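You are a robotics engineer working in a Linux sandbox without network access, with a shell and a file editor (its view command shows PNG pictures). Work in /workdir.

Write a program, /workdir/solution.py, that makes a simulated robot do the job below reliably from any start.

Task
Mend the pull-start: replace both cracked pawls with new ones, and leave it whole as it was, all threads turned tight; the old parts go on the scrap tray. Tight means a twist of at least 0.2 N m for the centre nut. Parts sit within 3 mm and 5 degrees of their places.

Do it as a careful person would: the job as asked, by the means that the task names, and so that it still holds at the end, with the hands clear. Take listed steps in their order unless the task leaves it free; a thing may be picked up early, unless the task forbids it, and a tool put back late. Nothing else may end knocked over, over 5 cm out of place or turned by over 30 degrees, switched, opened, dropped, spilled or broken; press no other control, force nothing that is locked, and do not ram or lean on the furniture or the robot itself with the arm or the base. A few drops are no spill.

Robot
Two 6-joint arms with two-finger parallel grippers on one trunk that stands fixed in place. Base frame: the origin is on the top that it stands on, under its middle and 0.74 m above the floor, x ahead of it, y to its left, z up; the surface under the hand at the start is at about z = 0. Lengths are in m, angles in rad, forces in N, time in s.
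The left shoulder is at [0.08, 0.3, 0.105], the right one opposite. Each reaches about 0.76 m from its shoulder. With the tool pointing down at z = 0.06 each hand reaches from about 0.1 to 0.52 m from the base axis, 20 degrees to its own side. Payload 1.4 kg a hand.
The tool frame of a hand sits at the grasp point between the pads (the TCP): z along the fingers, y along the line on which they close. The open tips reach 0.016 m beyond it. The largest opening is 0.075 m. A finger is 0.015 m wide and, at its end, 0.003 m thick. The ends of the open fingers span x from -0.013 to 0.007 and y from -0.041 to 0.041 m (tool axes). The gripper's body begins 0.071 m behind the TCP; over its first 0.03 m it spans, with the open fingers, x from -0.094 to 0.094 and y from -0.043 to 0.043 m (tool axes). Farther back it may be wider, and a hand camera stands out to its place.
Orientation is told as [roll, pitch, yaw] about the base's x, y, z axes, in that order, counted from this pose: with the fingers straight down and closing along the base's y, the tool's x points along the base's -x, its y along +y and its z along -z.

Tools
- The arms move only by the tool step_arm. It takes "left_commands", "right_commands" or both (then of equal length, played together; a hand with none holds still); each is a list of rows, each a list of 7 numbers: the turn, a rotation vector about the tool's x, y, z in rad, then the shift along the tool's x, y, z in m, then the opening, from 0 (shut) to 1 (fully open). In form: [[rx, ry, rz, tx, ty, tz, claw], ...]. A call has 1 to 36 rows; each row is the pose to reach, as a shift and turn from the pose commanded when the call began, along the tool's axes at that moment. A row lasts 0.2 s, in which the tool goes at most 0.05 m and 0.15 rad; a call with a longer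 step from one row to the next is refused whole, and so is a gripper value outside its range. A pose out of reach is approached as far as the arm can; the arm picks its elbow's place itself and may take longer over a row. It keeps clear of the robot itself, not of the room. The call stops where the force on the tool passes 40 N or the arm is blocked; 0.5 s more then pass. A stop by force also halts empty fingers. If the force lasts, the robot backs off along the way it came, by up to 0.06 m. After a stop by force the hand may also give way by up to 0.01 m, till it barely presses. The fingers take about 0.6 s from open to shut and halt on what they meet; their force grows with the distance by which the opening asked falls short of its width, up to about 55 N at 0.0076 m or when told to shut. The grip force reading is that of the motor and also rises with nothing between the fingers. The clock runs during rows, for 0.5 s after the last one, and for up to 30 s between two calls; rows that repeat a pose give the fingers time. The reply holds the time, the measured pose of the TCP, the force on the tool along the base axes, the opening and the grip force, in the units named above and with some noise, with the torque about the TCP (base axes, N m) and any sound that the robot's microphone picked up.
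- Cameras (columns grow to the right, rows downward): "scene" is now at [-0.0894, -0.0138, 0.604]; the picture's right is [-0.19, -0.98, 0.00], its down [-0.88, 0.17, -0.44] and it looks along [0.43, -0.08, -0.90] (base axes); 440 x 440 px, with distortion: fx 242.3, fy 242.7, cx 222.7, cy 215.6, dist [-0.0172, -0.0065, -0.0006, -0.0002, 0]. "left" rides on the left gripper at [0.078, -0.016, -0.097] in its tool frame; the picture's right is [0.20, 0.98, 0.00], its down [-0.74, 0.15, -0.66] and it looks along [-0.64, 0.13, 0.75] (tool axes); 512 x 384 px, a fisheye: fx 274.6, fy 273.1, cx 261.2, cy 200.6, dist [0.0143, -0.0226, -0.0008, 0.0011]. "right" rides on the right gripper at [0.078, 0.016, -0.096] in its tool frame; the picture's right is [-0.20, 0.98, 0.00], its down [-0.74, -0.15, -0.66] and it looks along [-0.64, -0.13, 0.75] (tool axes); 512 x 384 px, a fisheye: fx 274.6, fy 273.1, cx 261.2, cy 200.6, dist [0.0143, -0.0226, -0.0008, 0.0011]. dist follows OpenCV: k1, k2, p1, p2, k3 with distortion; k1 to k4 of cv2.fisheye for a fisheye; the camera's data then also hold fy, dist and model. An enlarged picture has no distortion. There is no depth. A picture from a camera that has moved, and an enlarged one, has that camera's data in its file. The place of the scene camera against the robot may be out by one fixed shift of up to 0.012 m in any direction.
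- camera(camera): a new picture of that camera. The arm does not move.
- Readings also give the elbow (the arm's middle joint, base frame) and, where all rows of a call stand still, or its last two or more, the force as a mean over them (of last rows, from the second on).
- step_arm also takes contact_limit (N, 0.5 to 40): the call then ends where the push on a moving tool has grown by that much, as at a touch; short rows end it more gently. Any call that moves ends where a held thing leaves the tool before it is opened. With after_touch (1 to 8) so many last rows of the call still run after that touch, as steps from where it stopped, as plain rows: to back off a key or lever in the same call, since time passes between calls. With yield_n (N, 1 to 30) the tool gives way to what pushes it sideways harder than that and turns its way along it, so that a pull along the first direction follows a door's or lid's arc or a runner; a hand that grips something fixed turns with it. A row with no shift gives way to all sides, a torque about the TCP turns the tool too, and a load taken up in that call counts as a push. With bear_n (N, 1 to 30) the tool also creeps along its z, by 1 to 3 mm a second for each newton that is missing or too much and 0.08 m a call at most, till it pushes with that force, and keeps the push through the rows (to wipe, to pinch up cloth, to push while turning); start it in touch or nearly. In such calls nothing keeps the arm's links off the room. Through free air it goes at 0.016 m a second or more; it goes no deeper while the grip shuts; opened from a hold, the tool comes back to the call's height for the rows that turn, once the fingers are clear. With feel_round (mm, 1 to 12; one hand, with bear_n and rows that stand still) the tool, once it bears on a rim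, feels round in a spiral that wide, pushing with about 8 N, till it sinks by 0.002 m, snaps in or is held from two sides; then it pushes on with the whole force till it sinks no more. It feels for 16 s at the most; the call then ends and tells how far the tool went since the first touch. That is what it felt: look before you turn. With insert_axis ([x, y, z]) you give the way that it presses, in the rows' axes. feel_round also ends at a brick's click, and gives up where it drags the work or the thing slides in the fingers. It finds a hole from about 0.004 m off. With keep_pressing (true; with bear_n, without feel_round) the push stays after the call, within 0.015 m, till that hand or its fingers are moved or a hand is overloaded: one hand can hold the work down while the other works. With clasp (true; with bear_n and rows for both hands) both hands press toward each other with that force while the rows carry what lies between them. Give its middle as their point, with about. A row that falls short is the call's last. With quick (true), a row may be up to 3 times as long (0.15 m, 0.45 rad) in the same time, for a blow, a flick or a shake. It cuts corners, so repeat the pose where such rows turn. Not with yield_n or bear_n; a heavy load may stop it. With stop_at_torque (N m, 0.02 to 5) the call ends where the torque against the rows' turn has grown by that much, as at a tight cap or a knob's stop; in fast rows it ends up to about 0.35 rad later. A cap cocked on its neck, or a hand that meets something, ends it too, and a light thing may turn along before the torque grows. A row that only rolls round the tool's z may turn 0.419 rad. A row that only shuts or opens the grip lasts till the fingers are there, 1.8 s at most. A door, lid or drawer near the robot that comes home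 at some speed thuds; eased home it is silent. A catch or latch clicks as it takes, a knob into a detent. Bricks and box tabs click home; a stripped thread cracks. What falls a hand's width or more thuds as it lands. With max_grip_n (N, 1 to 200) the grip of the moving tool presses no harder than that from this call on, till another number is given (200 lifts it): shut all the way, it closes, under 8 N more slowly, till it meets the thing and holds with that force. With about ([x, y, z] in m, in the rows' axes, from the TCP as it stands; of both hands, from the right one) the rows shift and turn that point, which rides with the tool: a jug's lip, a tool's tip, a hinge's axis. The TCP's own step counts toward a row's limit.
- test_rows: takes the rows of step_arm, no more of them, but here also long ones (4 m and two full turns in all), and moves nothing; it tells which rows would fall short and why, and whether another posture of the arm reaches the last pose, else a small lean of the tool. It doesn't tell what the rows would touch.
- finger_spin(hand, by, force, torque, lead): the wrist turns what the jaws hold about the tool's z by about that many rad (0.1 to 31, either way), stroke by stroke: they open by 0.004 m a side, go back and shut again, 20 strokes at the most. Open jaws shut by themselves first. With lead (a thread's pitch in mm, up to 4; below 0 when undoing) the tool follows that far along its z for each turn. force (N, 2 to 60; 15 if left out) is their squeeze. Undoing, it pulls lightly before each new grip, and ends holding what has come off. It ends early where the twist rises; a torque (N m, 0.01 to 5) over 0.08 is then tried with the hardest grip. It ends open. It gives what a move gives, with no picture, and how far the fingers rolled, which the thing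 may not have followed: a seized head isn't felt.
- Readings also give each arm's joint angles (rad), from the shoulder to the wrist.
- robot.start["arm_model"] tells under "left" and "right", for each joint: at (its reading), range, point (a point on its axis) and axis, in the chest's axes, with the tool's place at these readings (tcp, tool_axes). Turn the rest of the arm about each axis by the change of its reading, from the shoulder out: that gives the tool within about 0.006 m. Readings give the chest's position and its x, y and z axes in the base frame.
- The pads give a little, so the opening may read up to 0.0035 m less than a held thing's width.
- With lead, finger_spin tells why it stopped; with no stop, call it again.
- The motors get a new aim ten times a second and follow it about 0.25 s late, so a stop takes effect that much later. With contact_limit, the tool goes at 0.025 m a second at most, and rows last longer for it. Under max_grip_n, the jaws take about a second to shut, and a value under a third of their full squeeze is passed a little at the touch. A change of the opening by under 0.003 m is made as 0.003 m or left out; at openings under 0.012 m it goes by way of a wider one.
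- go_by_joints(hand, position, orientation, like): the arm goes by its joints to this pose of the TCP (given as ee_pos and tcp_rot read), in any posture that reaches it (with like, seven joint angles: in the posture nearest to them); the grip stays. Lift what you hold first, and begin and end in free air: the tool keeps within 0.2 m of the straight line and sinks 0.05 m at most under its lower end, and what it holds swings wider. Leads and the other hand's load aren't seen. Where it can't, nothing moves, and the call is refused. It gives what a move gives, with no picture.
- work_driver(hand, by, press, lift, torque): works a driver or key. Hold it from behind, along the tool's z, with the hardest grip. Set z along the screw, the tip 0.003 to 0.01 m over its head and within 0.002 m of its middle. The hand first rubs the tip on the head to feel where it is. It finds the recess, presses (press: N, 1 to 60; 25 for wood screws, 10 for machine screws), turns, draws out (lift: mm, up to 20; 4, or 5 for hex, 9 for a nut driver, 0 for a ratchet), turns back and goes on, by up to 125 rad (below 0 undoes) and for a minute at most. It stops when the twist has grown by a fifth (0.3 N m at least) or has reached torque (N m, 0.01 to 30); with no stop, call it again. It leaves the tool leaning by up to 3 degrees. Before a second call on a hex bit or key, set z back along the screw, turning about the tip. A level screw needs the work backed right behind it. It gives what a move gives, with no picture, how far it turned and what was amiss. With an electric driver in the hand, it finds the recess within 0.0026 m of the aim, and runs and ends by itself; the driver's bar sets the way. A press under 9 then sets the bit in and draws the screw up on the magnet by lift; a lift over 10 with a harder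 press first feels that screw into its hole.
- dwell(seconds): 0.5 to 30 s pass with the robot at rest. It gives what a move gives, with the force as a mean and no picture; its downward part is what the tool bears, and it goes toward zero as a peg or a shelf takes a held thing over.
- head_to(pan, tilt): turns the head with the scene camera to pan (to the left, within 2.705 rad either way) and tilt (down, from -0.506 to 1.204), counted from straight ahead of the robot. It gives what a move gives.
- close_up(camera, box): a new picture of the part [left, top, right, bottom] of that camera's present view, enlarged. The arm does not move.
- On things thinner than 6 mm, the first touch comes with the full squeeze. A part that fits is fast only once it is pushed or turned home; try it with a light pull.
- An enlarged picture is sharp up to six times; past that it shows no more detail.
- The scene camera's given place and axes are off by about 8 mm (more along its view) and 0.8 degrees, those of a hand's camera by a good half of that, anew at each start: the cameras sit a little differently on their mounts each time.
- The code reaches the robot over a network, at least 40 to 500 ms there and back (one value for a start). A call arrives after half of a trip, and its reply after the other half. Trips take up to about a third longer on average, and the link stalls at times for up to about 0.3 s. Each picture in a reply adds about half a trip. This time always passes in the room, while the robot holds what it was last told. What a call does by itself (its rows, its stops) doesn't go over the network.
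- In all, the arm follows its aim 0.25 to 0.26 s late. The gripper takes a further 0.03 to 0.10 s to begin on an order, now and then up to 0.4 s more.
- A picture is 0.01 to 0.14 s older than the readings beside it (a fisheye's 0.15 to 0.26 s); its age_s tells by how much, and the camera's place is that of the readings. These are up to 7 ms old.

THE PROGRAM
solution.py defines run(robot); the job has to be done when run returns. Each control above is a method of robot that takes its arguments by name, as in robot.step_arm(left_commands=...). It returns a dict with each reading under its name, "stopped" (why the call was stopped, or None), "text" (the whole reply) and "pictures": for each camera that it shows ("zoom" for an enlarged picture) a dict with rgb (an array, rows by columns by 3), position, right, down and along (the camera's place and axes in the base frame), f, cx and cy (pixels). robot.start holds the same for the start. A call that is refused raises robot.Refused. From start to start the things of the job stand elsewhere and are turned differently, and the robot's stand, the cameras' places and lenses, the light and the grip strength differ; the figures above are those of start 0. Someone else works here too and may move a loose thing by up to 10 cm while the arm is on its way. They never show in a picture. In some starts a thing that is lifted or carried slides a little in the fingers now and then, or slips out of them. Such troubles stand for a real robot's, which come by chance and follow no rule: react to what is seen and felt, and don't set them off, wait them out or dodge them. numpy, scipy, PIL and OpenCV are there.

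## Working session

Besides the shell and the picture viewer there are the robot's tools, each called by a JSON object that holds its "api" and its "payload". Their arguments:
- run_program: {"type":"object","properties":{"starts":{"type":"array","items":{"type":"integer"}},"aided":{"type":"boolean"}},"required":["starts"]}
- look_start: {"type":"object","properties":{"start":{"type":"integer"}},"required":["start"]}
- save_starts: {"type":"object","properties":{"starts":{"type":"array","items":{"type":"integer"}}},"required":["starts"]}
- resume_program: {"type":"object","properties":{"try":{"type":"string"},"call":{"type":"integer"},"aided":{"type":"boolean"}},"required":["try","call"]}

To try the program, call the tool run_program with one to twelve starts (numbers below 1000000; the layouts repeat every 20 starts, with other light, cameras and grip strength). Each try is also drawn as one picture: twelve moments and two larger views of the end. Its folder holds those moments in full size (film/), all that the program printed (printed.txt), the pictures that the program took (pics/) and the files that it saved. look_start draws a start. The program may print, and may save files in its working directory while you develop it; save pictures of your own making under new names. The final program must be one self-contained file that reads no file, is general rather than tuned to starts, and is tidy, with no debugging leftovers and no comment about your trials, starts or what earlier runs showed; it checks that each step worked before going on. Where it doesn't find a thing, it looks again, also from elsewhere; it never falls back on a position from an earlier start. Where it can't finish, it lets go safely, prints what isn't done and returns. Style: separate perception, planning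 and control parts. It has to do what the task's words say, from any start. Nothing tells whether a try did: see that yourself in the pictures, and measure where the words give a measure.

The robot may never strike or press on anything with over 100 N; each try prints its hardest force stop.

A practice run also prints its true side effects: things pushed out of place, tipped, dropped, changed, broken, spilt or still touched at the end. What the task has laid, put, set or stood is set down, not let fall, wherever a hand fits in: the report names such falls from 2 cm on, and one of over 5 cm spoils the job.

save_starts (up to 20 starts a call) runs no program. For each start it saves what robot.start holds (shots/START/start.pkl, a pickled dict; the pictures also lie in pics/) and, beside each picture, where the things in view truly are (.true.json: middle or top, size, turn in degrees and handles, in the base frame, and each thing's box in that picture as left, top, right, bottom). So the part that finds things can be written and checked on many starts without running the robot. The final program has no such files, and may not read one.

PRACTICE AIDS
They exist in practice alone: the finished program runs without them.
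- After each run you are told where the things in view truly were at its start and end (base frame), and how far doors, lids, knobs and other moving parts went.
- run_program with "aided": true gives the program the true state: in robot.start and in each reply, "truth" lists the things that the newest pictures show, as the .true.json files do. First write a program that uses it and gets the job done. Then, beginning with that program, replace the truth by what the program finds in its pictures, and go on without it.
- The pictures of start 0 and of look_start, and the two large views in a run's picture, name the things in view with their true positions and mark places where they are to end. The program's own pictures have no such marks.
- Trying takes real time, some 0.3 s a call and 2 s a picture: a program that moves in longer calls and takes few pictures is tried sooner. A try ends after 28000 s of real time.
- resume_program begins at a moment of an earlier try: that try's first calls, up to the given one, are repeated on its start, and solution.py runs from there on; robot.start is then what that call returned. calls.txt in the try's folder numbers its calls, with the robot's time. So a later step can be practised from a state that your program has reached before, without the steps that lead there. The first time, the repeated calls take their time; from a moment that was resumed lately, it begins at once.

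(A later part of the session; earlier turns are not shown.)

```bash
cd /workdir; cat src/30_bench.py src/60_planner.py
```

```text
# ---------------------------------------------------------------------------------------------
# Perception: what is known about the bench
# ---------------------------------------------------------------------------------------------

TRAY_FLOOR = 2 * MM
PITCH = 1.25 * MM
# Where the parts sit, in the housing's axes.
PAWL_SEATS = [turn(UP * angle) @ flat(25 * MM, 0, REEL_TOP, 75 * DEG) @ shift(*-PAWL_HOLE)
              for angle in (np.pi, 0)]
RETAINER_SEAT, WASHER_SEAT, NUT_SEAT = (shift(z=height * MM) for height in (53, 65, 72))
THREAD_START = shift(z=79.5 * MM)
LOOSE_ON_STUD = {RETAINER.name: RETAINER_SEAT, WASHER.name: WASHER_SEAT, NUT.name: THREAD_START}
# The two plain lugs, and the pose of a hand that holds one of them and leans outward.
LUGS = [turn(UP * angle * DEG) for angle in (120, 240)]
LUG_GRIP = flat(83.3 * MM, 0, 20.6 * MM, np.pi) @ POINTING_DOWN @ turn([0, -40 * DEG, 0]) @ shift(z=-TIP)
LUG_WIDTH = 20 * MM


class Housing:
    """Where the loose housing stands, and whether it may have been pushed since it was seen."""

    def __init__(self, pose):
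        self.pose, self.touched = pose, False


class Thing:
    """A loose thing.  It lies on the bench or rides on a carrier: the housing, the tray or an arm."""

    def __init__(self, kind, local, carrier=None):
        self.kind, self.local, self.carrier = kind, local, carrier
        self.width = kind.width        # between the pads, as it was last gripped
        self.missed = []               # the tool's poses at which it was looked or reached for in vain
        self.lost_at = []              # where it has been believed to lie since a hand last saw it

    @property
    def pose(self):
        return self.local if self.carrier is None else self.carrier.pose @ self.local

    @property
    def middle(self):
        return carry(self.pose, self.kind.outline.middle)

    def settle(self, pose, carrier):
        self.local, self.carrier = pose if carrier is None else inverse(carrier.pose) @ pose, carrier

    def body(self):
        """Points all over its foot and top, in its own axes."""
        corners = self.kind.outline.corners[::4]
        return np.vstack([corners * [share, share, 1] for share in (1, 0.65, 0.3)])

    def misses(self, tool):
        """How often it has been missed by a hand that was turned like this."""
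        angles = np.array([np.linalg.norm(to_twist(inverse(tool) @ other)[:3]) for other in self.missed])
        return np.exp(-angles / (30 * DEG)).sum()


def lowest_corner(kind, pose):
    corners = carry(pose, kind.outline.corners)
    return corners[np.argmin(corners[:, 2])]


def box(low_x, high_x, half_width):
    return np.array([(low_x, -half_width, 0), (high_x, -half_width, 0), (high_x, half_width, 0),
                     (low_x, half_width, 0)])


def hand_points(opening):
    """Points on the underside of the fingers and of the hand's body, in the tool's axes."""
    rise, share, side = np.meshgrid(np.arange(0, 0.07, 0.004), np.linspace(0, 1, 9), (-1, 1))
    x = 5 * MM - share * (11.5 * MM + np.maximum(0.95 * rise, 1.6 * rise - 20 * MM))
    thickness = np.maximum(3 * MM + 0.19 * rise, 0.42 * rise - 2 * MM) * (1 - 0.5 * share)
    fingers = [np.stack([x, side * (opening / 2 + depth), TIP - rise], -1) for depth in (0, thickness)]
    body = [np.stack(np.meshgrid(np.linspace(-0.094, 0.094, along), np.linspace(-0.043, 0.043, across), -0.071), -1)
            for along, across in ((20, 9), (48, 2), (2, 22))]
    return np.vstack([points.reshape(-1, 3) for points in fingers + body])


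class Terrain:
    """The height of whatever stands on the table, as a map."""
    CELL, CORNER, SHAPE = 2 * MM, np.array([-0.2, -0.7]), (700, 500)

    def __init__(self, solids, margin):
        self.heights = np.zeros(self.SHAPE, np.float32)
        for corners, top, hollow in sorted(solids, key=lambda solid: solid[1]):
            cells = [cv2.convexHull(self._cells(corners))]
            if hollow:
                cv2.polylines(self.heights, cells, True, float(top), 2)
            else:
                cv2.fillPoly(self.heights, cells, float(top))
        size = 2 * round(margin / self.CELL) + 1
        self.heights = cv2.dilate(self.heights, cv2.getStructuringElement(cv2.MORPH_ELLIPSE, (size, size)))

    def _cells(self, points):
        return np.round((points[:, :2] - self.CORNER) / self.CELL).astype(np.int32)

    def under(self, points):
        columns, rows = np.clip(self._cells(points), 0, np.array(self.SHAPE[::-1]) - 1).T
        return self.heights[rows, columns]

    def clearance(self, points):
        return (points[:, 2] - self.under(points)).min()


class Bench:
    """The job board, laid out round the place where the housing was first seen, and the things on it."""
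    BOARD = box(-0.12, 0.19, 0.36)

    def __init__(self, housing_pose):
        self.board = housing_pose
        self.housing = Housing(housing_pose)
        self.old_pawls = [Thing(OLD_PAWL, seat, self.housing) for seat in PAWL_SEATS]
        self.retainer = Thing(RETAINER, RETAINER_SEAT, self.housing)
        self.washer = Thing(WASHER, WASHER_SEAT, self.housing)
        self.nut = Thing(NUT, NUT_SEAT, self.housing)
        self.new_pawls, self.tray = [], None

    @property
    def things(self):
        tray = [self.tray] if self.tray else []
        return self.old_pawls + self.new_pawls + [self.retainer, self.washer, self.nut] + tray

    def inside_board(self, point):
        """How far a point is inside the board's edge, and that edge's outward direction."""
        local = carry(inverse(self.board), point)[:2]
        depths = np.r_[local - self.BOARD[0, :2], self.BOARD[2, :2] - local]
        ways = np.vstack([-self.board[:3, :2].T, self.board[:3, :2].T])
        return depths.min(), ways[np.argmin(depths)]

    def floor(self, point):
        """The height of what a thing at this point lies on, and the carrier that this belongs to."""
        from_axis = apart(shift(*point), self.housing.pose)
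        retainer = self.retainer
        if from_axis < 30 * MM and retainer.carrier is self.housing and self.on_stud(retainer.middle):
            return retainer.middle[2], self.housing
        if from_axis < Rim.outer + 7 * MM and point[2] > Rim.height - 3 * MM:
            return REEL_TOP if from_axis < Rim.inner else Rim.height, self.housing
        if self.tray and np.all(np.abs(carry(inverse(self.tray.pose), point)[:2]) < TRAY_CONTOUR.points.max(0)[:2]):
            return self.tray.pose[2, 3] + TRAY_FLOOR, self.tray
        return BOARD_TOP * (self.inside_board(point)[0] > -3 * MM), None

    def put(self, thing, pose):
        """Notes that a thing lies at this pose, and what it rides on."""
        thing.settle(pose, None if thing.kind is TRAY else self.floor(carry(pose, thing.kind.core))[1])

    def put_down(self, part):
        """Notes that a part lies under where it was held."""
        self.put(part, self.resting(part.kind, part.middle, yaw_of(part.pose)))

    def on_stud(self, point):
        return apart(shift(*point), self.housing.pose) < 7 * MM

    def resting(self, kind, point, yaw):
        """How a thing lies that was let go over this point: on the stud, level, or across the board's edge."""
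        if kind.name in LOOSE_ON_STUD and self.on_stud(point):
            return self.housing.pose @ LOOSE_ON_STUD[kind.name]
        depth, outward = self.inside_board(point)
        height = BOARD_TOP * (depth > -3 * MM) if kind is TRAY else self.floor(point)[0]
        level = flat(*point[:2], height, yaw)
        overhang = (carry(level, kind.outline.contour.points) - point) @ outward - depth
        if height > 0 or overhang.min() > -MM:
            return level
        edge = np.r_[point[:2], BOARD_TOP] + depth * outward
        tilt = np.arcsin(min(BOARD_TOP / overhang.max(), 0.7))
        return turned_about(edge, np.cross(UP, outward) * tilt) @ raised(level, BOARD_TOP)

    def terrain(self, margin, without=None):
        def post(pose, radius, top):
            return carry(pose, disc(radius / MM).points), top, False

        housing = self.housing.pose
        solids = [(carry(self.board, self.BOARD), BOARD_TOP, False),
                  (carry(housing, box(0, 0.13, 0.045)), REEL_TOP, False), post(housing, 0.078, Rim.height + MM),
                  post(housing, Rim.inner, REEL_TOP), post(housing, 9 * MM, 53 * MM), post(housing, 4 * MM, STUD_TOP)]
        solids += [post(housing @ lug @ shift(0.082), 11 * MM, Rim.height) for lug in LUGS]
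        solids += [post(housing @ seat @ shift(*PAWL_HOLE), 2 * MM, PIN_TOP) for seat in PAWL_SEATS]
        # The robot's mast and feet, the leaflet behind the board, and what may stand beside the board.
        solids += [post(np.eye(4), 0.05, 0.05), post(np.eye(4), 0.037, 0.6)]
        solids += [post(shift(0.06, y), 0.055, 0.3) for y in (-0.3, 0.3)]
        solids += [(carry(self.board, box(0.21 + depth, 0.5, 0.23)), 2.8 * depth + 0.03, False)
                   for depth in np.arange(0, 0.1, 0.01)]
        solids += [(carry(self.board @ shift(y=y), box(-0.12, 0.3, 0.1)), 0.15, False) for y in (-0.5, 0.5)]
        for thing in self.things:
            if thing is without:
                continue
            pose, corners = thing.pose, carry(thing.pose, thing.kind.outline.corners)
            solids.append((corners, corners[:, 2].max(), thing is self.tray))
            if thing.kind.hub:
                solids.append(post(pose, thing.kind.hub[0], pose[2, 3] + thing.kind.hub[1]))
        return Terrain(solids, margin)


# ---------------------------------------------------------------------------------------------
# Planning: where parts may go, and which hand takes them there in which grip
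# ---------------------------------------------------------------------------------------------

HOVER = 27 * MM                    # how high over its grip a hand looks at a part
PLAY = 11 * MM                     # by how much the fingers open wider than a part


class Seat:
    """A part's place on the housing, which it reaches down a pin or the stud."""

    def __init__(self, bench, local, post_top):
        self.carrier, self.local, self.post_top = bench.housing, local, post_top

    @property
    def pose(self):
        return self.carrier.pose @ self.local

    def poses(self, part):
        return [self.pose]

    def holds(self, part):
        miss = inverse(self.pose) @ part.pose
        askew = abs(yaw_of(miss)) if part.kind.outline.period else 0
        return (apart(miss, np.eye(4)) < 4 * MM and abs(miss[2, 3]) < 3.5 * MM
                and askew < 3 * DEG and tilt_of(miss) < 4 * DEG)


class TrayFloor:
    """The two halves of the scrap tray."""

    def __init__(self, bench):
        self.bench, self.carrier = bench, bench.tray

    def poses(self, part):
        tray = levelled(self.carrier.pose, np.zeros(3))
        others = [thing.pose for thing in self.bench.things if thing.carrier is self.carrier and thing is not part]
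        spots = [tray @ shift(x, 0, TRAY_FLOOR) for x in (-24 * MM, 24 * MM)]
        free = [spot for spot in spots if all(apart(spot, other) > 0.03 for other in others)]
        return [spot @ turn(UP * yaw) for spot in free or spots for yaw in TURN[::15]]

    def holds(self, part):
        return part.carrier is self.carrier


class Clearing:
    """Free spots on the board, those near a favourite point first."""

    def __init__(self, bench, favourite):
        self.bench, self.favourite, self.carrier = bench, shift(*favourite), None

    def spots(self, part):
        bench, room = self.bench, part.kind.outline.radius + 0.02
        terrain = bench.terrain(room, without=part)
        grid = np.stack(np.meshgrid(np.arange(-0.1, 0.19, 0.015), np.arange(-0.33, 0.34, 0.015), BOARD_TOP), -1)
        points = carry(bench.board, grid.reshape(-1, 3))
        points = points[terrain.under(points) < BOARD_TOP + MM]
        spots = []
        for point in sorted(points, key=lambda point: apart(shift(*point), self.favourite)):
            if (bench.inside_board(point)[0] > room - 0.01 and bench.floor(point)[1] is None
                    and all(apart(shift(*point), spot) > 0.04 for spot in spots)):
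                spots.append(shift(*point))
                yield spots[-1]

    def poses(self, part):
        return [spot @ turn(UP * yaw) for spot in islice(self.spots(part), 1) for yaw in TURN[::20]]

    def holds(self, part):
        terrain = self.bench.terrain(part.kind.outline.radius + 8 * MM, without=part)
        return tilt_of(part.pose) <= LEANING and terrain.under(part.middle[None]) < BOARD_TOP + MM


def level_grips(kind):
    """The tool's poses in the axes of a part that lies level, each with its lean."""
    yaws = (0, np.pi) if kind.outline.period else TURN[::15]
    return [(raised(flat(*kind.grip, yaw), 6.5 * MM * abs(np.sin(lean))) @ POINTING_DOWN
             @ turn(ACROSS * lean) @ shift(z=-TIP), lean)
            for lean in np.array([0, 10, -10, 20, -20]) * DEG for yaw in yaws]


def righting_grips(part, most):
    """Ways to turn a part toward upright about the line on which the pads close.

    Yields the tool's poses in the part's axes (from a deep grip to a shallow one), the width between
    the pads, the turned part's pose over the origin, and a worth that is 1 for a hand that stays upright.
    """
    kind, up = part.kind, part.pose[2, :3]
    if kind.outline.period:
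        sizes = np.ptp(kind.outline.corners, axis=0)
        lines = [(way * axis, size) for axis, size in zip(np.eye(3), sizes) for way in (1, -1)]
    else:
        lines = [(turn(UP * angle)[:3, 0], kind.width) for angle in TURN[::5]]
    for line, width in lines:
        start = unit(up - (up @ line) * line)
        needed = np.arctan2(np.cross(start, UP) @ line, start[2])
        stands_it_on_end = kind.outline.period and abs(line[1]) > 0.5 and abs(needed) > most + 25 * DEG
        if abs(up @ line) > 0.6 or most and (abs(line[2]) > 0.5 or stands_it_on_end):
            continue
        angle = np.clip(needed, -most, most)
        offsets = (0, -8, 7) if kind.outline.period and not line[0] else (0,)
        new_up = carry(turn(line * angle), start)
        laid = pose_of(np.stack([np.cross(line, new_up), line, new_up])) @ shift(*-kind.core)
        laid = raised(laid, -lowest_corner(kind, laid)[2])
        for lean in angle / 2 + np.array([0, 5, -5, 12, -12, 20, -20, 30, -30]) * DEG:
            back = carry(turn(line * lean), start)
            tool = pose_of(np.stack([np.cross(back, line), line, -back], 1), kind.core)
            worth = (np.cos(max(abs(lean), abs(lean - angle))) * (1 - (up @ line) ** 2)) ** 2
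            yield [shift(offset * MM) @ tool @ shift(z=depth * MM - TIP) for offset in offsets
                   for depth in (4, 2.5, 1)], width, laid, worth


Leg = namedtuple("Leg", "ease hand grip width stop final", defaults=(-1.0, None, None, None, None, False))


class Planner:
    """Rates grips by how far the joints stay from their limits, and joins them into legs."""
    AMPLE, FAIR = 0.3, 0.13

    def __init__(self, bench, hands):
        self.bench, self.hands = bench, hands
        self.middle = Clearing(bench, (bench.board[0, 3] - 0.05, 0, 0))

    def ease(self, hand, tool, width, terrain):
        """The joints' margin at a grip, or -1 where the hand has no room."""
        if terrain.clearance(carry(tool, hand_points(width + PLAY))) < 0:
            return -1.0
        margin = hand.arm.margin(raised(tool, HOVER))
        return min(margin, self.AMPLE) - 0.02 * abs(hand.arm.roll(tool))

    @staticmethod
    def lying(part):
        """The pose by which a part is gripped."""
        return part.pose if tilt_of(part.pose) > LEANING else levelled(part.pose, part.kind.grip)

    def leg(self, part, destination, at_work):
        """How to take a part to its destination, or else to a spot from which it can get there."""
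        terrain, best = self.bench.terrain(2 * MM, without=part), Leg()
        if tilt_of(part.pose) <= LEANING:
            best = self._carrying(part, destination, terrain, at_work)
        overturned_nut = part.kind is NUT and tilt_of(part.pose) > 135 * DEG        # has to be stood on its edge
        for most in np.array([80, 72, 0] if overturned_nut else [70, 55, 0]) * DEG:
            if best.ease < 0:
                best = self._righting(part, most, terrain)
        if best.ease < 0:
            raise Lost(part)
        return best

    def release_pose(self, hand, part, poses):
        """Of these poses of a held part, the one that the hand reaches best as it holds it, or None."""
        terrain = self.bench.terrain(2 * MM, without=part)
        eases = [self.ease(hand, pose @ inverse(part.local), part.width, terrain) for pose in poses]
        return poses[int(np.argmax(eases))] if max(eases, default=-1) > -0.05 else None

    # -- Parts that lie level

    def _carrying(self, part, destination, terrain, at_work):
        kind, goals = part.kind, destination.poses(part)
        grips, leans = zip(*level_grips(kind))

        def rate(poses):
            return np.array([[[self.ease(hand, pose @ grip, kind.width, terrain) for grip in grips]
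                              for hand in self.hands] for pose in poses]) - 0.35 * np.abs(leans)

        def choose(eases, stops, final):
            stop, hand, grip = np.unravel_index(np.argmax(eases), eases.shape)
            return Leg(eases.max(), self.hands[hand], grips[grip], kind.width, stops[stop], final)

        if not goals:
            raise Trouble(f"there is no place for the {kind.name}")
        here, there = rate([self.lying(part)])[0], rate(goals)
        here[[hand is not at_work for hand in self.hands]] -= 0.02
        here *= [0.5 ** part.misses(part.pose @ grip) for grip in grips]
        if isinstance(destination, Seat) and kind.outline.period:        # best with the pawl's hole in view
            there *= [0.1 if grip[0, 0] > 0 else 1 for grip in grips]
        best = choose(np.minimum(here, there), goals, True)
        for spot in islice(self.middle.spots(part), 4):
            if best.ease > self.FAIR:
                break
            stops = [spot @ turn(UP * yaw) for yaw in TURN[::10]]
            between = rate(stops)
            onward = np.minimum(between, there.max(0)).max((1, 2))
            relay = choose(np.minimum(np.minimum(here, between), onward[:, None, None]), stops, False)
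            if relay.ease > best.ease + 0.03:
                best = relay
        return best

    # -- Parts that lean or have tumbled

    def _righting(self, part, most, terrain):
        """How to lay a part on a free spot, turned toward upright by no more than the given angle."""
        picks = []
        for grips, width, laid, worth in righting_grips(part, most):
            points = hand_points(width + PLAY)
            grip = next((grip for grip in grips if terrain.clearance(carry(part.pose @ grip, points)) > 0), None)
            if grip is None:
                continue
            worth *= 0.5 ** part.misses(part.pose @ grip)
            for hand in self.hands:
                ease = worth * self.ease(hand, part.pose @ grip, width, terrain)
                picks.append((Leg(ease, hand, grip, width, laid), worth))
        axis = self.bench.housing.pose[:3, 3]
        beside_housing = Clearing(self.bench, axis + 0.16 * unit((part.middle - axis) * [1, 1, 0]))
        best, spots = Leg(), [spot for area in (beside_housing, self.middle) for spot in islice(area.spots(part), 2)]
        for pick, worth in sorted(picks, key=lambda pair: -pair[0].ease)[:20]:
            for stop in (spot @ turn(UP * yaw) @ pick.stop for spot in spots for yaw in TURN[::10]):
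                if pick.ease > max(best.ease, 0):
                    ease = min(pick.ease, worth * self.ease(pick.hand, stop @ pick.grip, pick.width, terrain))
                    best = pick._replace(ease=ease, stop=stop) if ease > best.ease else best
        return best

    # -- Getting there

    def way(self, arm, goal, part=None, opening=None):
        """Joint angles to the goal that pass over whatever is in between, and no higher than need be."""
        terrain = self.bench.terrain(8 * MM, without=part)
        terrain.heights = terrain.heights.clip(BOARD_TOP + 0.024)    # loose things may have been moved
        points = hand_points(arm.opening if opening is None else max(arm.opening, opening))
        if part is not None:
            points = np.vstack([points, carry(part.local, part.body())])
        poses = [arm.calibration.pose(joints) for joints in [arm.joints] + arm.route(goal, 0.8)]
        if apart(poses[0], goal) < 6 * MM and len(poses) < 4:
            return arm.route(goal)
        needs = []
        for start, end in zip(poses, poses[1:]):
            between = [blend(start, end, share) for share in (0, 0.33, 0.67, 1)]
            needs.append(max(pose[2, 3] - terrain.clearance(carry(pose, points)) for pose in between) + 6 * MM)
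        needs = np.minimum(ndimage.maximum_filter1d(needs + needs[-1:], 3, mode="nearest"), 0.2)
        route = [arm.joints]
        for number, (pose, need) in enumerate(zip(poses, needs)):
            lift = max(need - pose[2, 3], 0) if need < 0.2 else 0
            if number or lift:
                route += arm.route(raised(pose, lift), 1.0 if number else 0.4, route[-1])
            if lift and number in (0, len(poses) - 1):
                route.append(route[-1])
        return route[1:] + arm.route(goal, 0.5, route[-1])
```

```bash
cd /workdir; cat src/25_outlines.py
```

```text
# ---------------------------------------------------------------------------------------------
# Perception: the shapes of the things.  Heights of the housing count from the table.
# ---------------------------------------------------------------------------------------------

BOARD_TOP, REEL_TOP, PIN_TOP, STUD_TOP = 11 * MM, 41 * MM, 52 * MM, 82 * MM
TIP = 16 * MM                      # how far the fingers reach beyond the tool point
FULL_OPENING = 75 * MM
TURN = np.arange(0, 360, 3) * DEG


class Rim(Outline):
    """The green rim of the housing with its three lugs."""
    shade = "green"
    height, inner, outer, reel = 34 * MM, 70.06 * MM, 76 * MM, 64 * MM

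    def __init__(self):
        between_lugs = np.abs(wrap(3 * TURN)) > 45 * DEG
        outside, holes = [arc(self.outer, self.height, TURN[between_lugs])], []
        for number, angle in enumerate(np.array([0, 120, 240]) * DEG):
            way = np.array([np.cos(angle), np.sin(angle)])
            around = np.arange(-80, 81, 10) * DEG
            if number == 0:                    # the rope's guide stands out beyond this lug
                around = around[np.abs(around) > 65 * DEG]
            outside.append(arc(9.94 * MM, self.height, angle + around, 82.2 * MM * way))
            holes.append(arc(2.9 * MM, self.height, TURN[::8], 84.3 * MM * way, sense=-1))
        self.inside = arc(self.inner, 34.85 * MM, TURN, sense=-1)
        self.outside, self.holes = join(*outside), join(*holes)

    def edges(self, eye):
        edges = join(self.inside, only(self.outside, facing(self.outside, eye) < 0),
                     only(self.holes, facing(self.holes, eye) > 0))
        sight = eye - edges.points
        over_reel = edges.points + sight * (REEL_TOP - edges.points[:, 2:]) / sight[:, 2:]
        return only(edges, np.linalg.norm(over_reel[:, :2], axis=1) > self.reel)


class Fingers(Outline):
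    """The ends of the two dark fingers, in the tool's axes."""
    shade = "light"
    faintest = 2.0
    # Corners of one finger: x, y beyond its pad, z.
    far_edge = np.array([[-6.4, 0, 14.35], [-18.7, 0.07, 1.2], [-31.2, 0.9, -12.6]]) * MM
    back = np.array([[5.3, 2.87, 14.8], [5.2, 5.65, -0.3], [5.1, 7.5, -10.3]]) * MM
    point = np.array([[4.4, 0.9, 16], [4.4, 1.9, 16]]) * MM

    def __init__(self, opening):
        lines = []
        for side in (-1, 1):
            far, back, point = ((corners + [0, opening / 2, 0]) * [1, side, 1]
                                for corners in (self.far_edge, self.back, self.point))
            lines += [line(*far[:2], (0, -side, 0), 12, -1), line(*far[1:], (0, -side, 0), 8, -1),
                      line(*back[:2], (0, side, 0), 12, -1), line(*back[1:], (0, side, 0), 6, -1),
                      line(*point, UP, 8, -1)]
        self.lines = join(*lines)

    def edges(self, eye):
        return self.lines


def behind_fingers(tool, opening, eye):
    """A test for points that the fingers may hide from the eye."""
    to_tool = inverse(tool)
    eye = carry(to_tool, eye)

    def hidden(points):
        points = carry(to_tool, points)
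        x, y, z = np.moveaxis(points[:, None] + np.linspace(0.01, 0.7, 90)[:, None]
                              * (eye - points)[:, None], -1, 0)
        rise = TIP - z
        depth = np.abs(y) - opening / 2
        thickness = np.maximum(3.5 * MM + 0.19 * rise, 0.42 * rise - 2 * MM)
        inside = ((rise > -0.7 * MM) & (depth > -0.5 * MM) & (depth < thickness + 0.7 * MM)
                  & (x < 6.5 * MM + 0.07 * rise) & (x > -7.5 * MM - 0.95 * rise))
        body = (z < -55 * MM) & (x < 20 * MM)
        return (inside | body).any(1)
    return hidden


def behind_rim(housing, eye, hidden):
    """Widens such a test to the points beside the housing that its rim hides."""
    def test(points):
        sight = eye - points
        crossing = points + sight * (Rim.height - points[:, 2:]) / sight[:, 2:]
        covered = np.linalg.norm(crossing[:, :2] - housing[:2, 3], axis=1) < Rim.outer + MM
        return hidden(points) | covered & (points[:, 2] < Rim.height)
    return test


class Prism(Outline):
    """A low body with upright, bevelled walls, known by its silhouette and its tint.

    Sizes are given in millimetres.  The silhouette repeats after a turn of period.  A shiny face
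    may mirror the lamp, and then shows no tint.
    """

    def __init__(self, contour, foot, top, bevel, period, shade, tint, roughness=0.4, taper=0, shiny=False):
        self.contour, self.period, self.shade, self.tint = contour, period, shade, tint
        self.insets = np.array([bevel + taper, taper, 0, bevel]) * MM
        self.levels = np.array([foot, foot + bevel, top - bevel, top]) * MM
        self.roughness, self.shiny = roughness, shiny
        self.radius = np.linalg.norm(contour.points, axis=1).max()
        self.middle = UP * self.levels.mean()
        self.corners = np.vstack([contour.points, contour.points + UP * top * MM])
        self.face = 0.7 * contour.points + UP * top * MM

    def edges(self, eye):
        points, outward = self.contour.points, self.contour.outward
        towards = eye - points
        corner = np.argmin(np.outer(towards[:, 2], self.insets)
                           + np.outer(np.sum(towards * outward, -1), self.levels), axis=1)
        return self.contour._replace(points=points - self.insets[corner, None] * outward
                                     + self.levels[corner, None] * UP)

    def search(self, view, near, radius, hidden=None):
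        """Likely poses within radius of a pose, at its height and tilt, the best first."""
        step = max(0.7 * MM, radius / 100)
        cells = int((radius + self.radius) / step) + 2
        axis = np.arange(-cells, cells + 1) * step
        x, y, z = carry(near, self.middle)
        grid = np.stack(np.meshgrid(x + axis, y + axis, z), -1)[:, :, 0]
        power = 2 if self.shade == "colour" else 1
        field = self._slopes(view, grid, step) ** power
        turns = np.arange(-self.period / 2, self.period / 2, 10 * DEG) if self.period else [0]
        poses = [near @ turn(UP * angle) for angle in turns]
        scores = [signal.correlate(field, self._stencil(view, pose, step, power, hidden), "same", "fft").real
                  for pose in poses]
        inside = np.abs(axis) <= radius
        best = np.max(scores, 0) * inside * inside[:, None]
        highest = ndimage.maximum_filter(best, int(self.radius / step / 2) * 2 + 1)
        peaks = sorted(map(tuple, np.argwhere((best == highest) & (best > 0.15))), key=lambda peak: -best[peak])
        return [shift(axis[column], axis[row]) @ poses[np.argmax([score[row, column] for score in scores])]
                for row, column in peaks[:5]]

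    def _slopes(self, view, grid, step):
        """The way in which the shade falls over a level grid, as complex numbers of up to unit size."""
        pixels = view.pixels(grid)
        blur = max(0.5, 0.5 * step / MM * view.pixels_per_mm(shift(*grid.mean((0, 1)))))
        image = sample(view.blurred("light" if self.shade == "colour" else self.shade, blur), pixels)
        field = -(cv2.Sobel(image, -1, 1, 0) + 1j * cv2.Sobel(image, -1, 0, 1)) / 8
        return field / (np.abs(field) + 0.7 * self.faintest) * view.shows(pixels)

    def _stencil(self, view, pose, step, power, hidden):
        """The silhouette's outward directions, laid out on such a grid."""
        edges = self.edges(carry(inverse(pose), view.pose[:3, 3]))
        if hidden is not None:
            edges = only(edges, ~hidden(carry(pose, edges.points)))
        middle = carry(pose, self.middle)
        places = view.on_level(view.pixels(edges.points, pose), middle[2]) - middle
        half = int(np.abs(places[:, :2]).max(initial=step) / step) + 1
        stencil = np.zeros((2 * half + 1,) * 2, complex)
        columns, rows = np.round(places[:, :2] / step).astype(int).T + half
        weights = edges.sense if power == 1 else np.ones(len(places))
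        np.add.at(stencil, (rows, columns), weights * (edges.outward @ pose[:2, :3].T @ [1, 1j]) ** power)
        return stencil / max(np.abs(weights).sum(), 20)

    def match(self, view, pose, doubt, expected=None, hidden=None, first_reach=1.6):
        """A fit whose support is nil unless enough of the thing shows and its tint is right."""
        reaches = np.geomspace(max(first_reach, 2 * self.roughness), self.roughness, 5)
        reaches = np.maximum(reaches * view.pixels_per_mm(pose), np.linspace(3, 1.5, 5))
        fit = self.fit(view, pose, doubt, reaches, expected, hidden)
        face = carry(fit.pose, self.face)
        face = face[view.shows(view.pixels(face)) & (True if hidden is None else ~hidden(face))]
        if len(fit.pixels) < 0.25 * len(self.contour.points) or len(face) < 5:
            return fit._replace(support=0.0)
        r, g, b = np.median(sample(view.rgb, view.pixels(face)[None])[0], 0) + 1
        record("tint", shade=self.shade, rgb=(r, g, b), support=fit.support)  # DEV
        glares = self.shiny and min(r, g) > 160
        return fit if glares or self.tint(g / r, b / r) else fit._replace(support=0.0)


class Pawl(Prism):
    """A pawl: its top face with the hole, and the foot of the walls that are turned to the eye."""

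    def __init__(self, shade, tint, roughness):
        super().__init__(PAWL_CONTOUR, 0, 12, 0.85, 360 * DEG, shade, tint, roughness)
        self.hole = arc(2.75 * MM, 11.55 * MM, TURN[::5], PAWL_HOLE[:2], sense=-1)

    def edges(self, eye):
        silhouette = super().edges(eye)
        top = np.where(silhouette.points[:, 2:] > self.middle[2], silhouette.points,
                       self.contour.points + UP * self.levels[2])
        foot = only(silhouette, facing(silhouette, eye) > 0.12)
        return join(silhouette._replace(points=top), foot._replace(sense=0 * foot.sense), self.hole)


class Wire(Prism):
    """A prism in any attitude: all of its edges that are in sight, and a ring on its foot or top."""
    faintest, ample = 2.0, 4.0

    def __init__(self, prism, rings):
        inset = prism.insets[-1] / 3
        contour = prism.contour._replace(points=prism.contour.points - inset * prism.contour.outward)
        super().__init__(contour, *(prism.levels[[0, -1]] + [inset, -inset]) / MM, 0, prism.period, "colour",
                         prism.tint, 1.0)
        self.rings, self.face = rings, 0.7 * contour.points + self.middle
        self.stout = np.ptp(self.levels) > 3 * MM
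        self.sure = 0.7 if self.stout else 0.6         # the least support that is believed
        self.bent = np.sum(contour.outward * np.roll(contour.outward, 1, 0), -1) < np.cos(25 * DEG)

    def edges(self, eye):
        contour, (foot, top) = self.contour, self.levels[[0, -1]]
        shown, edges = facing(contour, eye - self.middle) > 0, []
        for level, way, ring in zip((foot, top), (-1, 1), self.rings):
            face_on = way * unit(eye - level * UP)[2]
            edges.append(only(contour._replace(points=contour.points + level * UP), shown | (face_on > 0)))
            edges += [ring] * int(face_on > 0.3)
        flanks = (shown != np.roll(shown, 1)) | (shown & self.bent)
        joints = (contour.points + np.roll(contour.points, 1, 0)) / 2
        for point, outward in zip(joints[flanks], contour.outward[flanks]):
            edges.append(line(point + foot * UP, point + top * UP, outward, int((top - foot) / MM)))
        edges = join(*edges)
        return edges._replace(sense=0 * edges.sense)

    def attitudes(self, sight, yaw):
        """The turns with which a thing rests on a face or its edge, and those with which it may lean."""
        def tilted(tilts, step):
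            return [turn(UP * way) @ turn(ACROSS * tilt * DEG) for tilt in tilts for way in TURN[::step]]

        if not self.period:
            overturned = [turn(ALONG * np.pi)] + tilted([90], 5) if self.stout else []
            return [np.eye(4)] + overturned, tilted([15, 35, 55, 75], 10)
        rolled = [turn(UP * way) @ turn(ALONG * roll) for way in (yaw, yaw + np.pi) for roll in TURN[::15]]
        level_axis = unit(np.cross(sight, carry(turn(UP * yaw), ALONG)))
        return rolled[::2], [turn(level_axis * pitch * DEG) @ turned
                             for pitch in range(-54, 55, 18) for turned in rolled]

    def find(self, view, guess, hidden=None):
        """Of the attitudes that look roughly like the guess, the one that explains the most edges."""
        scale, middle = view.pixels_per_mm(guess), carry(guess, self.middle)
        reach = max(7, 0.45 * self.radius / MM) * scale

        def merit(fit):
            if not fit.support or np.linalg.eigvalsh(np.cov(fit.pixels.T))[0] < (2.5 * scale) ** 2:
                return 0.0             # a thing seen edge on cannot be told from any straight edge
            return len({tuple(cell) for cell in np.round(fit.pixels / scale)}) * fit.support

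        def leaning_merit(fit):
            return merit(fit) * (0.83 if self.period else 0.9 - 0.25 * np.sin(tilt_of(fit.pose)) ** 2)

        def best_of(turns, tilt, worth):
            fits = []
            for turned in turns:
                start = shift(*middle) @ turned @ shift(*-self.middle)
                doubt = spread(np.hypot(tilt, 10 * turned[2, :3]) * [1, 1, 1 if self.period else 0.01], 6)
                for pose in (start, self.slide(view, start, reach, hidden, grain=10)):
                    fits.append((self.match(view, pose, doubt, hidden=hidden, first_reach=2.5), doubt))
            fits.sort(key=lambda pair: -worth(pair[0]))
            return max((self.match(view, fit.pose, doubt, hidden=hidden) for fit, doubt in fits[:7]), key=worth)

        resting, leaning = self.attitudes(middle - view.pose[:3, 3], yaw_of(guess))
        resting, leaning = best_of(resting, 0.2, merit), best_of(leaning + [pose_of(guess[:3, :3])], 10, leaning_merit)
        note("      merits", round(merit(resting)), round(leaning_merit(leaning)))  # DEV
        best = leaning if leaning_merit(leaning) > merit(resting) else resting
        return best if merit(best) else best._replace(support=0.0)


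class Collar(Outline):
    """The end of the nut's collar, which is in sight only when the nut lies upside down."""
    faintest, ample = 2.0, 4.0

    def edges(self, eye):
        return arc(8 * MM, 0, TURN[::2], sense=0)

    def shows(self, view, pose, hidden):
        reaches = np.maximum(np.array([0.8, 0.6, 0.4]) * view.pixels_per_mm(pose), 1.5)
        return self.fit(view, pose, spread(0.1, 0.3), reaches, hidden=hidden).support > 0.38


def polygon(corners, spacing):
    """The straight edges through corners that run counterclockwise round a thing, in millimetres."""
    corners = np.c_[corners, np.zeros(len(corners))] * MM
    return join(*(line(start, end, np.cross(end - start, UP),
                       max(2, int(np.linalg.norm(end - start) / MM / spacing)))
                  for start, end in zip(corners, corners[1:])))


def disc(radius, sense=1):
    return arc(radius * MM, 0, TURN, sense=sense)


def ring(radius, height, centre=(0, 0)):
    return arc(radius * MM, height * MM, TURN[::int(np.ceil(15 / radius))], centre)


RIM, COLLAR = Rim(), Collar()
PAWL_HOLE = np.array([-14 * MM, 0, 0])
PAWL_CONTOUR = join(arc(6.5 * MM, 0, np.arange(94, 270, 7.5) * DEG, PAWL_HOLE[:2]),
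                    polygon([(-14, -6.5), (18.5, -6.5), (20.5, -3.5), (12.6, 6.5), (-14, 6.5)], 0.9))
TRAY_CONTOUR = polygon([(-54.5, -45.5), (54.5, -45.5), (60.5, -39.5), (60.5, 39.5), (54.5, 45.5),
                        (-54.5, 45.5), (-60.5, 39.5), (-60.5, -39.5), (-54.5, -45.5)], 3)


class Kind:
    """A kind of thing: how it looks and how it is gripped.  Sizes are given in millimetres.

    The fingertips go to the height tips of a part that lies level.  A hub (radius, top) may stand
    out of it.  Rolled over by same_after, it serves as well as before.
    """

    def __init__(self, name, outline, rings=None, width=0, tips=0, hub=None, same_after=360 * DEG):
        self.name, self.outline, self.same_after = name, outline, same_after
        self.wire = rings and Wire(outline, rings)
        self.width, self.grip = width * MM, UP * tips * MM
        self.hub = hub and [size * MM for size in hub]
        self.height = self.hub[1] if hub else outline.levels[-1]
        self.core = UP * 0.75 * self.hub[1] if hub else outline.middle


PAWL_RINGS = [ring(2.75, height, PAWL_HOLE[:2]) for height in (0.45, 11.55)]
NEW_PAWL = Kind("new pawl", Pawl("light", lambda g, b: g > 0.85 and b > 0.65, 0.4), PAWL_RINGS, 13, 4)
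OLD_PAWL = Kind("cracked pawl", Pawl("brown", lambda g, b: 0.5 < g < 0.9 and b < 0.65, 0.6), PAWL_RINGS, 13, 4,
                same_after=90 * DEG)
RETAINER = Kind("retainer", Prism(disc(32, 0), 1.2, 1.2, 0, 0, "colour", lambda g, b: g > 0.8 and b > 0.65, 0.6),
                [ring(4.5, 0), join(ring(11.7, 12), ring(4.5, 12))], 24, 4.5, hub=(12, 12))
WASHER = Kind("washer", Prism(disc(14), 0, 7, 0.8, 0, "red", lambda g, b: g < 0.6),
              [ring(4.6, 0.3), ring(4.6, 6.7)], 28, 1.5, same_after=180 * DEG)
NUT = Kind("nut", Prism(disc(14), 4, 14, 0.6, 0, "brass", lambda g, b: g > 0.62 and b < 0.7 * g, 0.8, shiny=True),
           [ring(8, 0), ring(4.2, 14)], 28, 3.5)
TRAY = Kind("scrap tray", Prism(TRAY_CONTOUR, 3, 25.5, 1.5, 180 * DEG, "ruddy", lambda g, b: g < 0.6, 2, taper=3))
```

```bash
cd /workdir; cat src/50_eyes.py
```

```text
# ---------------------------------------------------------------------------------------------
# Perception: looking with the head and with the hands
# ---------------------------------------------------------------------------------------------

SURE = 0.6                         # the share of an outline that has to agree with the picture
CLEAR = 0.9                        # a share that leaves no doubt about which way up a thing lies
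LEANING = 8 * DEG                  # a thing that is tilted less is taken to lie level


def askew(first, second):
    return tilt_of(inverse(first) @ second) > 1.5 * LEANING


def blobs(mask, least):
    """The pixels (column, row) of each connected patch, the largest first."""
    labels, count = ndimage.label(mask)
    sizes = np.bincount(labels.ravel(), minlength=count + 1)
    order = [n for n in np.argsort(-sizes) if n and sizes[n] >= least]
    return [np.argwhere(labels == n)[:, ::-1] for n in order[:12]]


def is_green(view):
    r, g, b = np.moveaxis(view.rgb, -1, 0)
    return (g - b > 0.3 * g) & (g - r > 0.12 * g) & (g > 25)


def at_height(view, pose, point, height):
    """The pose, slid along the line of sight till a point that rides with it is at this height."""
    return shift(*(view.on_level(view.pixels(point), height) - point)) @ pose


def grounded(view, bench, kind, guess):
    """The guess, slid along the line of sight till it rests on something."""
    middle = kind.outline.middle
    pixel, point = view.pixels(middle, guess), carry(guess, middle)
    if kind.name in LOOSE_ON_STUD:
        higher = view.on_level(pixel, LOOSE_ON_STUD[kind.name][2, 3] + middle[2])
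        if bench.on_stud(higher):
            return flat(*(higher - middle))
    for _ in range(4):
        pose = bench.resting(kind, point, yaw_of(guess))
        centre = carry(pose, middle)
        point = np.r_[point[:2] + (view.on_level(pixel, centre[2]) - centre)[:2], centre[2]]
    return pose


def touching(view, bench, kind, pose):
    """A tumbled thing's pose, slid along the line of sight till it first comes to a floor."""
    height = Rim.height
    for _ in range(3):
        pose = at_height(view, pose, lowest_corner(kind, pose), height)
        height = bench.floor(carry(pose, kind.core))[0]
    return pose


def fit_resting(view, kind, guess, hidden):
    """The fit of a thing that lies about as guessed."""
    tilt = 3 if tilt_of(guess) > LEANING else 0.2
    spin = 10 if kind.outline.period else 0.1
    height = 0.3 if view.pose[2, 3] > 0.4 else 3       # from afar a thing's size says little about its height
    fit = kind.outline.match(view, guess, spread([tilt, tilt, spin], [5, 5, height]), hidden=hidden)
    if kind is NUT and fit.support > 0.7 * SURE:
        overturned = fit.pose @ turned_about(kind.outline.middle, ALONG * np.pi)
        if COLLAR.shows(view, overturned, hidden):
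            return fit._replace(pose=overturned)
    return fit


def fit_tumbled(view, kind, guess, hidden):
    """The fit of a thing that lies about there in any attitude, told as upright as its kind allows."""
    fit, middle = kind.wire.find(view, guess, hidden), kind.outline.middle
    alike = [fit.pose @ turned_about(middle, ALONG * roll) for roll in np.arange(0, 6, kind.same_after)]
    pose = min(alike, key=tilt_of)
    if not kind.outline.period:
        pose = shift(*pose[:3, 3]) @ turn_between(UP, pose[:3, 2])
    note("   tumbled", kind.name, round(fit.support, 2), round(tilt_of(fit.pose) / DEG), carry(fit.pose, middle) / MM)  # DEV
    record("wire", name=kind.name, guess=guess, pose=fit.pose, support=fit.support)  # DEV
    return fit._replace(pose=pose)


class Camera:
    """Takes whole and enlarged pictures."""

    def __init__(self, robot, name):
        self.robot, self.name = robot, name
        self.whole = View(robot.start["pictures"][name])

    def take(self):
        self.whole = View(self.robot.camera(camera=self.name)["pictures"][self.name])
        return self.whole

    def enlarge(self, point, radius):
        """A close-up round a point of the last whole picture."""
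        size = self.whole.size
        half = np.clip(radius / MM * self.whole.pixels_per_mm(shift(*point)), size[0] / 12, size[1] / 2 - 1)
        middle = np.clip(self.whole.pixels(np.array(point)), half, size - half)
        box = [int(value) for value in np.r_[middle - half, middle + half]]
        view = View(self.robot.close_up(camera=self.name, box=box)["pictures"]["zoom"])
        view.pose = self.whole.pose @ inverse(self.whole.told_pose) @ view.told_pose
        record("view", name=self.name, view=pack(view))  # DEV
        return view

    def hidden(self):
        return None

    def scan(self, bench, kind, tiles, radius, known):
        """Yields the poses of things of a kind within the tiles, but the known ones.

        Those that lie level come first, then the tumbled ones in the order of their likeness.
        """
        hidden, terrain, glimpses, known = self.hidden(), bench.terrain(2 * MM), [], list(known)

        def is_new(pose):
            core = pose @ shift(*kind.core)
            return (all(apart(core, other @ shift(*kind.core)) > 0.012 for other in known)
                    and terrain.under(core[None, :3, 3]) < 0.1)

        def examine(fitter, view, guess):
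            rough = fitter(view, kind, guess, hidden) if is_new(guess) else Fit()
            if rough.support < 0.7 * SURE:
                return Fit()
            close = self.enlarge(guess[:3, 3], kind.outline.radius + 0.02)
            guess = guess if fitter is fit_resting else rough.pose
            fit = fitter(close, kind, guess, hidden)
            note("scan", self.name, kind.name, fitter.__name__, dm(to_twist(fit.pose)), round(fit.support, 2))  # DEV
            if fitter is fit_resting and tilt_of(fit.pose) < np.pi / 2:
                return fit
            return fit._replace(pose=touching(close, bench, kind, fit.pose))

        def resting():
            for tile in tiles:
                view = self.whole if kind is TRAY else self.enlarge(tile[:3, 3], radius + 0.02)
                for guess in kind.outline.search(view, tile, radius, hidden):
                    above = at_height(view, guess, guess[:3, 3], REEL_TOP)
                    glimpses.append((view, grounded(view, bench, kind, above)))
                    yield examine(fit_resting, *glimpses[-1])

        def tumbled():
            fits = []
            for glimpse in glimpses if kind.wire else []:
                fits.append(examine(fit_tumbled, *glimpse))
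                if fits[-1].support > CLEAR:
                    yield fits.pop()
            yield from sorted((fit for fit in fits if fit.support > kind.wire.sure), key=lambda fit: -fit.support)

        for fit in chain(resting(), tumbled()):
            if fit.support > SURE and is_new(fit.pose):
                known.append(fit.pose)
                yield fit.pose


class Head(Camera):
    """The scene camera, whose pose is put right by the rim."""

    def __init__(self, robot):
        super().__init__(robot, "scene")
        self.error = np.eye(4)

    def take(self):
        view = super().take()
        view.pose = view.told_pose @ self.error
        return view

    def find_housing(self):
        """The pose of the housing, level and with its foot on the table's plane."""
        view = self.take()
        patches = blobs(ndimage.binary_closing(is_green(view), iterations=2), 60)
        for patch in patches[:4]:
            points = view.on_level(patch, Rim.height)[:, :2]
            low, high = points.min(0), points.max(0)
            if not 0.11 < (high - low).max() < 0.24:
                continue
            close = self.enlarge(np.r_[(low + high) / 2, Rim.height], 0.115)
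            fit = self._fit_rim(close, (low + high) / 2)
            if fit.support > 0.6:
                housing = flat(*fit.pose[:2, 3], 0, yaw_of(fit.pose))
                self.error = inverse(close.told_pose) @ housing @ inverse(fit.pose) @ close.pose
                view.pose = view.told_pose @ self.error
                return housing
        return None

    def angles(self):
        """Yields at once, and then after each of two turns of the head, to see from elsewhere."""
        yield
        for pan, tilt in ((-0.3, 1.1), (0.15, 1.0)):
            self.robot.head_to(pan=pan, tilt=tilt)
            yield

    def find(self, bench, kind, near, known):
        """Yields the poses of things of a kind, other than the known ones, starting near a pose."""
        self.take()
        tiles = [bench.board @ shift(x, y, BOARD_TOP) for x in (-0.13, 0.09) for y in (-0.26, 0, 0.26)]
        return self.scan(bench, kind, sorted(tiles, key=lambda tile: apart(tile, near)), 0.14, known)

    @staticmethod
    def _fit_rim(view, middle):
        points = view.on_level(np.argwhere(is_green(view))[:, ::-1], Rim.height)[:, :2]
        for width in (0.03, 0.015, 0.008, 0.005):
            offsets = points - middle
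            miss = np.linalg.norm(offsets, axis=1) - (Rim.inner + Rim.outer) / 2
            near = np.abs(miss) < width
            if near.sum() < 50:
                return Fit()
            middle = middle + np.linalg.lstsq(unit(offsets[near]), miss[near], rcond=None)[0]
        lugs = ((points - middle) @ [1, 1j])[(miss > 0.008) & (miss < 0.025)]
        third = np.angle(np.sum(unit(lugs[:, None]) ** 3)) / 3
        fits = [RIM.fit(view, flat(*middle, 0, third + k * 120 * DEG), spread(1.5, 12), (8, 5, 3, 2))
                for k in range(3)]
        # Of the three lugs, the first is the one with the green rope guide beyond it.
        guide = [sample(view.shade("green"), view.pixels([[[0.096, 0, 0.028]]], fit.pose)).item() for fit in fits]
        return fits[int(np.argmax(guide))]


class Hand(Camera):
    """An arm's camera.  Each whole picture that shows the rim corrects the arm's calibration."""

    def __init__(self, arm, bench):
        super().__init__(arm.robot, arm.side)
        self.arm, self.bench, self.housing = arm, bench, bench.housing
        self.calibrated = False

    def hidden(self):
        return behind_fingers(self.whole.pose @ inverse(self.arm.mount), self.arm.opening, self.whole.pose[:3, 3])

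    def find_fingers(self, view, reach):
        """Measures where the camera sits on the hand; false if the fingers are not made out."""
        view.pose, fingers = self.arm.mount, Fingers(self.arm.opening)
        fit = fingers.fit(view, fingers.slide(view, np.eye(4), reach), spread(0.3, 5), (6, 4, 3, 2), np.eye(4))
        note("fingers", self.name, dm(to_twist(fit.pose)), round(fit.support, 2))  # DEV
        if fit.support > SURE:
            self.arm.mount = inverse(fit.pose) @ self.arm.mount
        return fit.support > SURE

    def look(self):
        """A whole picture; true if the rim in it has put the arm's pose right."""
        arm, view = self.arm, self.take()
        view.pose = arm.pose @ arm.mount
        seen = self._sight_rim(view)
        view.pose = arm.pose @ arm.mount
        record("view", name=self.name, view=pack(view), joints=arm.joints, opening=arm.opening, mount=arm.mount, seen=seen)  # DEV
        return seen

    def locate(self, thing):
        """Sees just where a thing lies that should be near the fingers."""
        if not self.look() and thing.carrier is self.housing:
            raise Lost(self.housing)
        kind, hidden = thing.kind, self.hidden()
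        view = self.enlarge(thing.middle, kind.outline.radius + 18 * MM)
        if thing.carrier is None:
            hidden = behind_rim(self.housing.pose, view.pose[:3, 3], hidden)
        guesses = kind.outline.search(view, levelled(thing.pose, kind.outline.middle), 18 * MM, hidden)[:3]
        if thing.carrier is None:
            guesses = [grounded(view, self.bench, kind, guess) for guess in guesses]
        best = max((fit_resting(view, kind, guess, hidden) for guess in guesses),
                   key=lambda fit: fit.support, default=Fit())
        if guesses: note("locate", kind.name, dm(to_twist(inverse(thing.pose) @ best.pose)), round(best.support, 2), round(tilt_of(best.pose) / DEG))  # DEV
        record("fit", what="locate", name=kind.name, guess=thing.pose, pose=best.pose, support=best.support, housing=self.housing.pose)  # DEV
        resting, doubtful = best, best.support < (CLEAR if kind is NEW_PAWL else SURE)
        if kind.wire and (doubtful or askew(best.pose, thing.pose)):
            other = max((fit_tumbled(view, kind, guess, hidden) for guess in guesses[:1] + [thing.pose]),
                        key=lambda fit: fit.support)
            if other.support > kind.wire.sure and (best.support < SURE or askew(best.pose, other.pose)):
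                best = other
        if best.support < SURE:
            raise Lost(thing)
        thing.lost_at = []
        self.bench.put(thing, best.pose)
        if thing.carrier is None and kind is not TRAY and best is resting:
            thing.settle(self._sight_floor(thing), None)

    def measure_held(self, part):
        """Sees, after a look, how the part sits between the pads; false if it is not made out."""
        outline, hidden = part.kind.outline, self.hidden()
        view = self.enlarge(part.middle, outline.radius + 10 * MM)
        square = turn(UP * (0 if outline.period else yaw_of(inverse(part.local) @ POINTING_DOWN)))
        expected = part.pose @ square
        fits = []
        for pitch in np.array([0, 12, -12, 25, -25]) * DEG:
            start = expected @ turn([0, pitch, 0])
            for pose in (start, outline.slide(view, start, 7 * view.pixels_per_mm(start), hidden)):
                fits.append(outline.match(view, pose, spread([0.7, 6, 0.7], [3, 0.5, 3]), start, hidden, 2.5))
            fit = max(fits, key=lambda fit: fit.support)
            if fit.support > 0.8:
                break
        note("held", part.kind.name, len(fits), dm(to_twist(inverse(expected) @ fit.pose)), round(fit.support, 2))  # DEV
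        record("fit", what="held", name=part.kind.name, guess=expected, pose=fit.pose, support=fit.support, housing=self.housing.pose)  # DEV
        if fit.support > SURE:
            part.settle(fit.pose @ inverse(square), self.arm)
        return fit.support > SURE

    def _sight_floor(self, part):
        """Puts the arm's height right by a part that lies on the bench; returns the part's pose as it then is."""
        arm, pose, point = self.arm, part.pose, lowest_corner(part.kind, part.pose)
        miss, tool = self.bench.floor(point)[0] - point[2], arm.pose
        if abs(miss) > 8 * MM or abs(self.bench.inside_board(point)[0]) < 0.008:
            return pose
        to_tool = twist_map(inverse(tool) @ shift(*point))
        arm.calibration.sighted(arm.joints, raised(tool, miss),
                                to_tool @ np.diag(spread(20, [200, 200, 0.8]) ** 2) @ to_tool.T)
        note("   floor", round(miss / MM, 1), dm(to_twist(inverse(tool) @ arm.pose)))  # DEV
        return arm.pose @ inverse(tool) @ pose

    def _sight_rim(self, view):
        arm, housing = self.arm, self.housing.pose
        tool, hidden = arm.pose, self.hidden()
        if self.housing.touched and self.calibrated and apart(tool, housing) > 0.1:
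            return False
        to_housing = twist_map(inverse(housing) @ tool)
        doubt = np.sqrt(np.diag(to_housing @ arm.calibration.doubt(arm.joints) @ to_housing.T))
        if self.housing.touched:
            doubt = np.hypot(doubt, spread([0, 0, 4], [3, 3, 0]))
        unsure = 3 * doubt[3:].max() / MM * view.pixels_per_mm(housing)
        start = housing
        if unsure > 4:
            start = RIM.slide(view, housing, min(unsure, 45), hidden)
        reaches, doubt = (9, 6, 4, 2.5, 1.5) if unsure > 8 else (5, 3, 1.5), 2 * doubt + spread(0.2, 1)
        fit = RIM.fit(view, start, doubt, reaches, housing, hidden, noise=0.5)
        if self.housing.touched:
            turned = RIM.fit(view, RIM.spin(view, fit.pose, 58 * DEG, hidden), doubt, (5, 3, 1.5), None, hidden, 0.5)
            note("   spin", len(fit.pixels), len(turned.pixels), round(yaw_of(inverse(fit.pose) @ turned.pose) / DEG, 1))  # DEV
            fit = turned if len(turned.pixels) > len(fit.pixels) + 7 else fit
        note("rim", self.name, round(unsure, 1), len(fit.pixels), round(fit.support, 2), dm(to_twist(inverse(tool) @ housing @ inverse(fit.pose) @ tool)))  # DEV
        if len(fit.pixels) < 50 or fit.support < 0.7:
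            return False
        if self.housing.touched:
            axis = carry(fit.pose, (0, 0, Rim.height))
            housing = self.housing.pose = flat(*axis[:2], 0, yaw_of(fit.pose))
            self.housing.touched = False
        to_tool = np.linalg.inv(to_housing)
        cover = to_tool @ np.linalg.inv(fit.information + np.diag(spread(20, 100) ** -2.0)) @ to_tool.T
        arm.calibration.sighted(arm.joints, housing @ inverse(fit.pose) @ tool,
                                cover + np.diag(spread(0.05, 0.05) ** 2))
        record("sighting", side=self.name, joints=arm.joints, tool=housing @ inverse(fit.pose) @ tool, cover=cover)  # DEV
        return True
```

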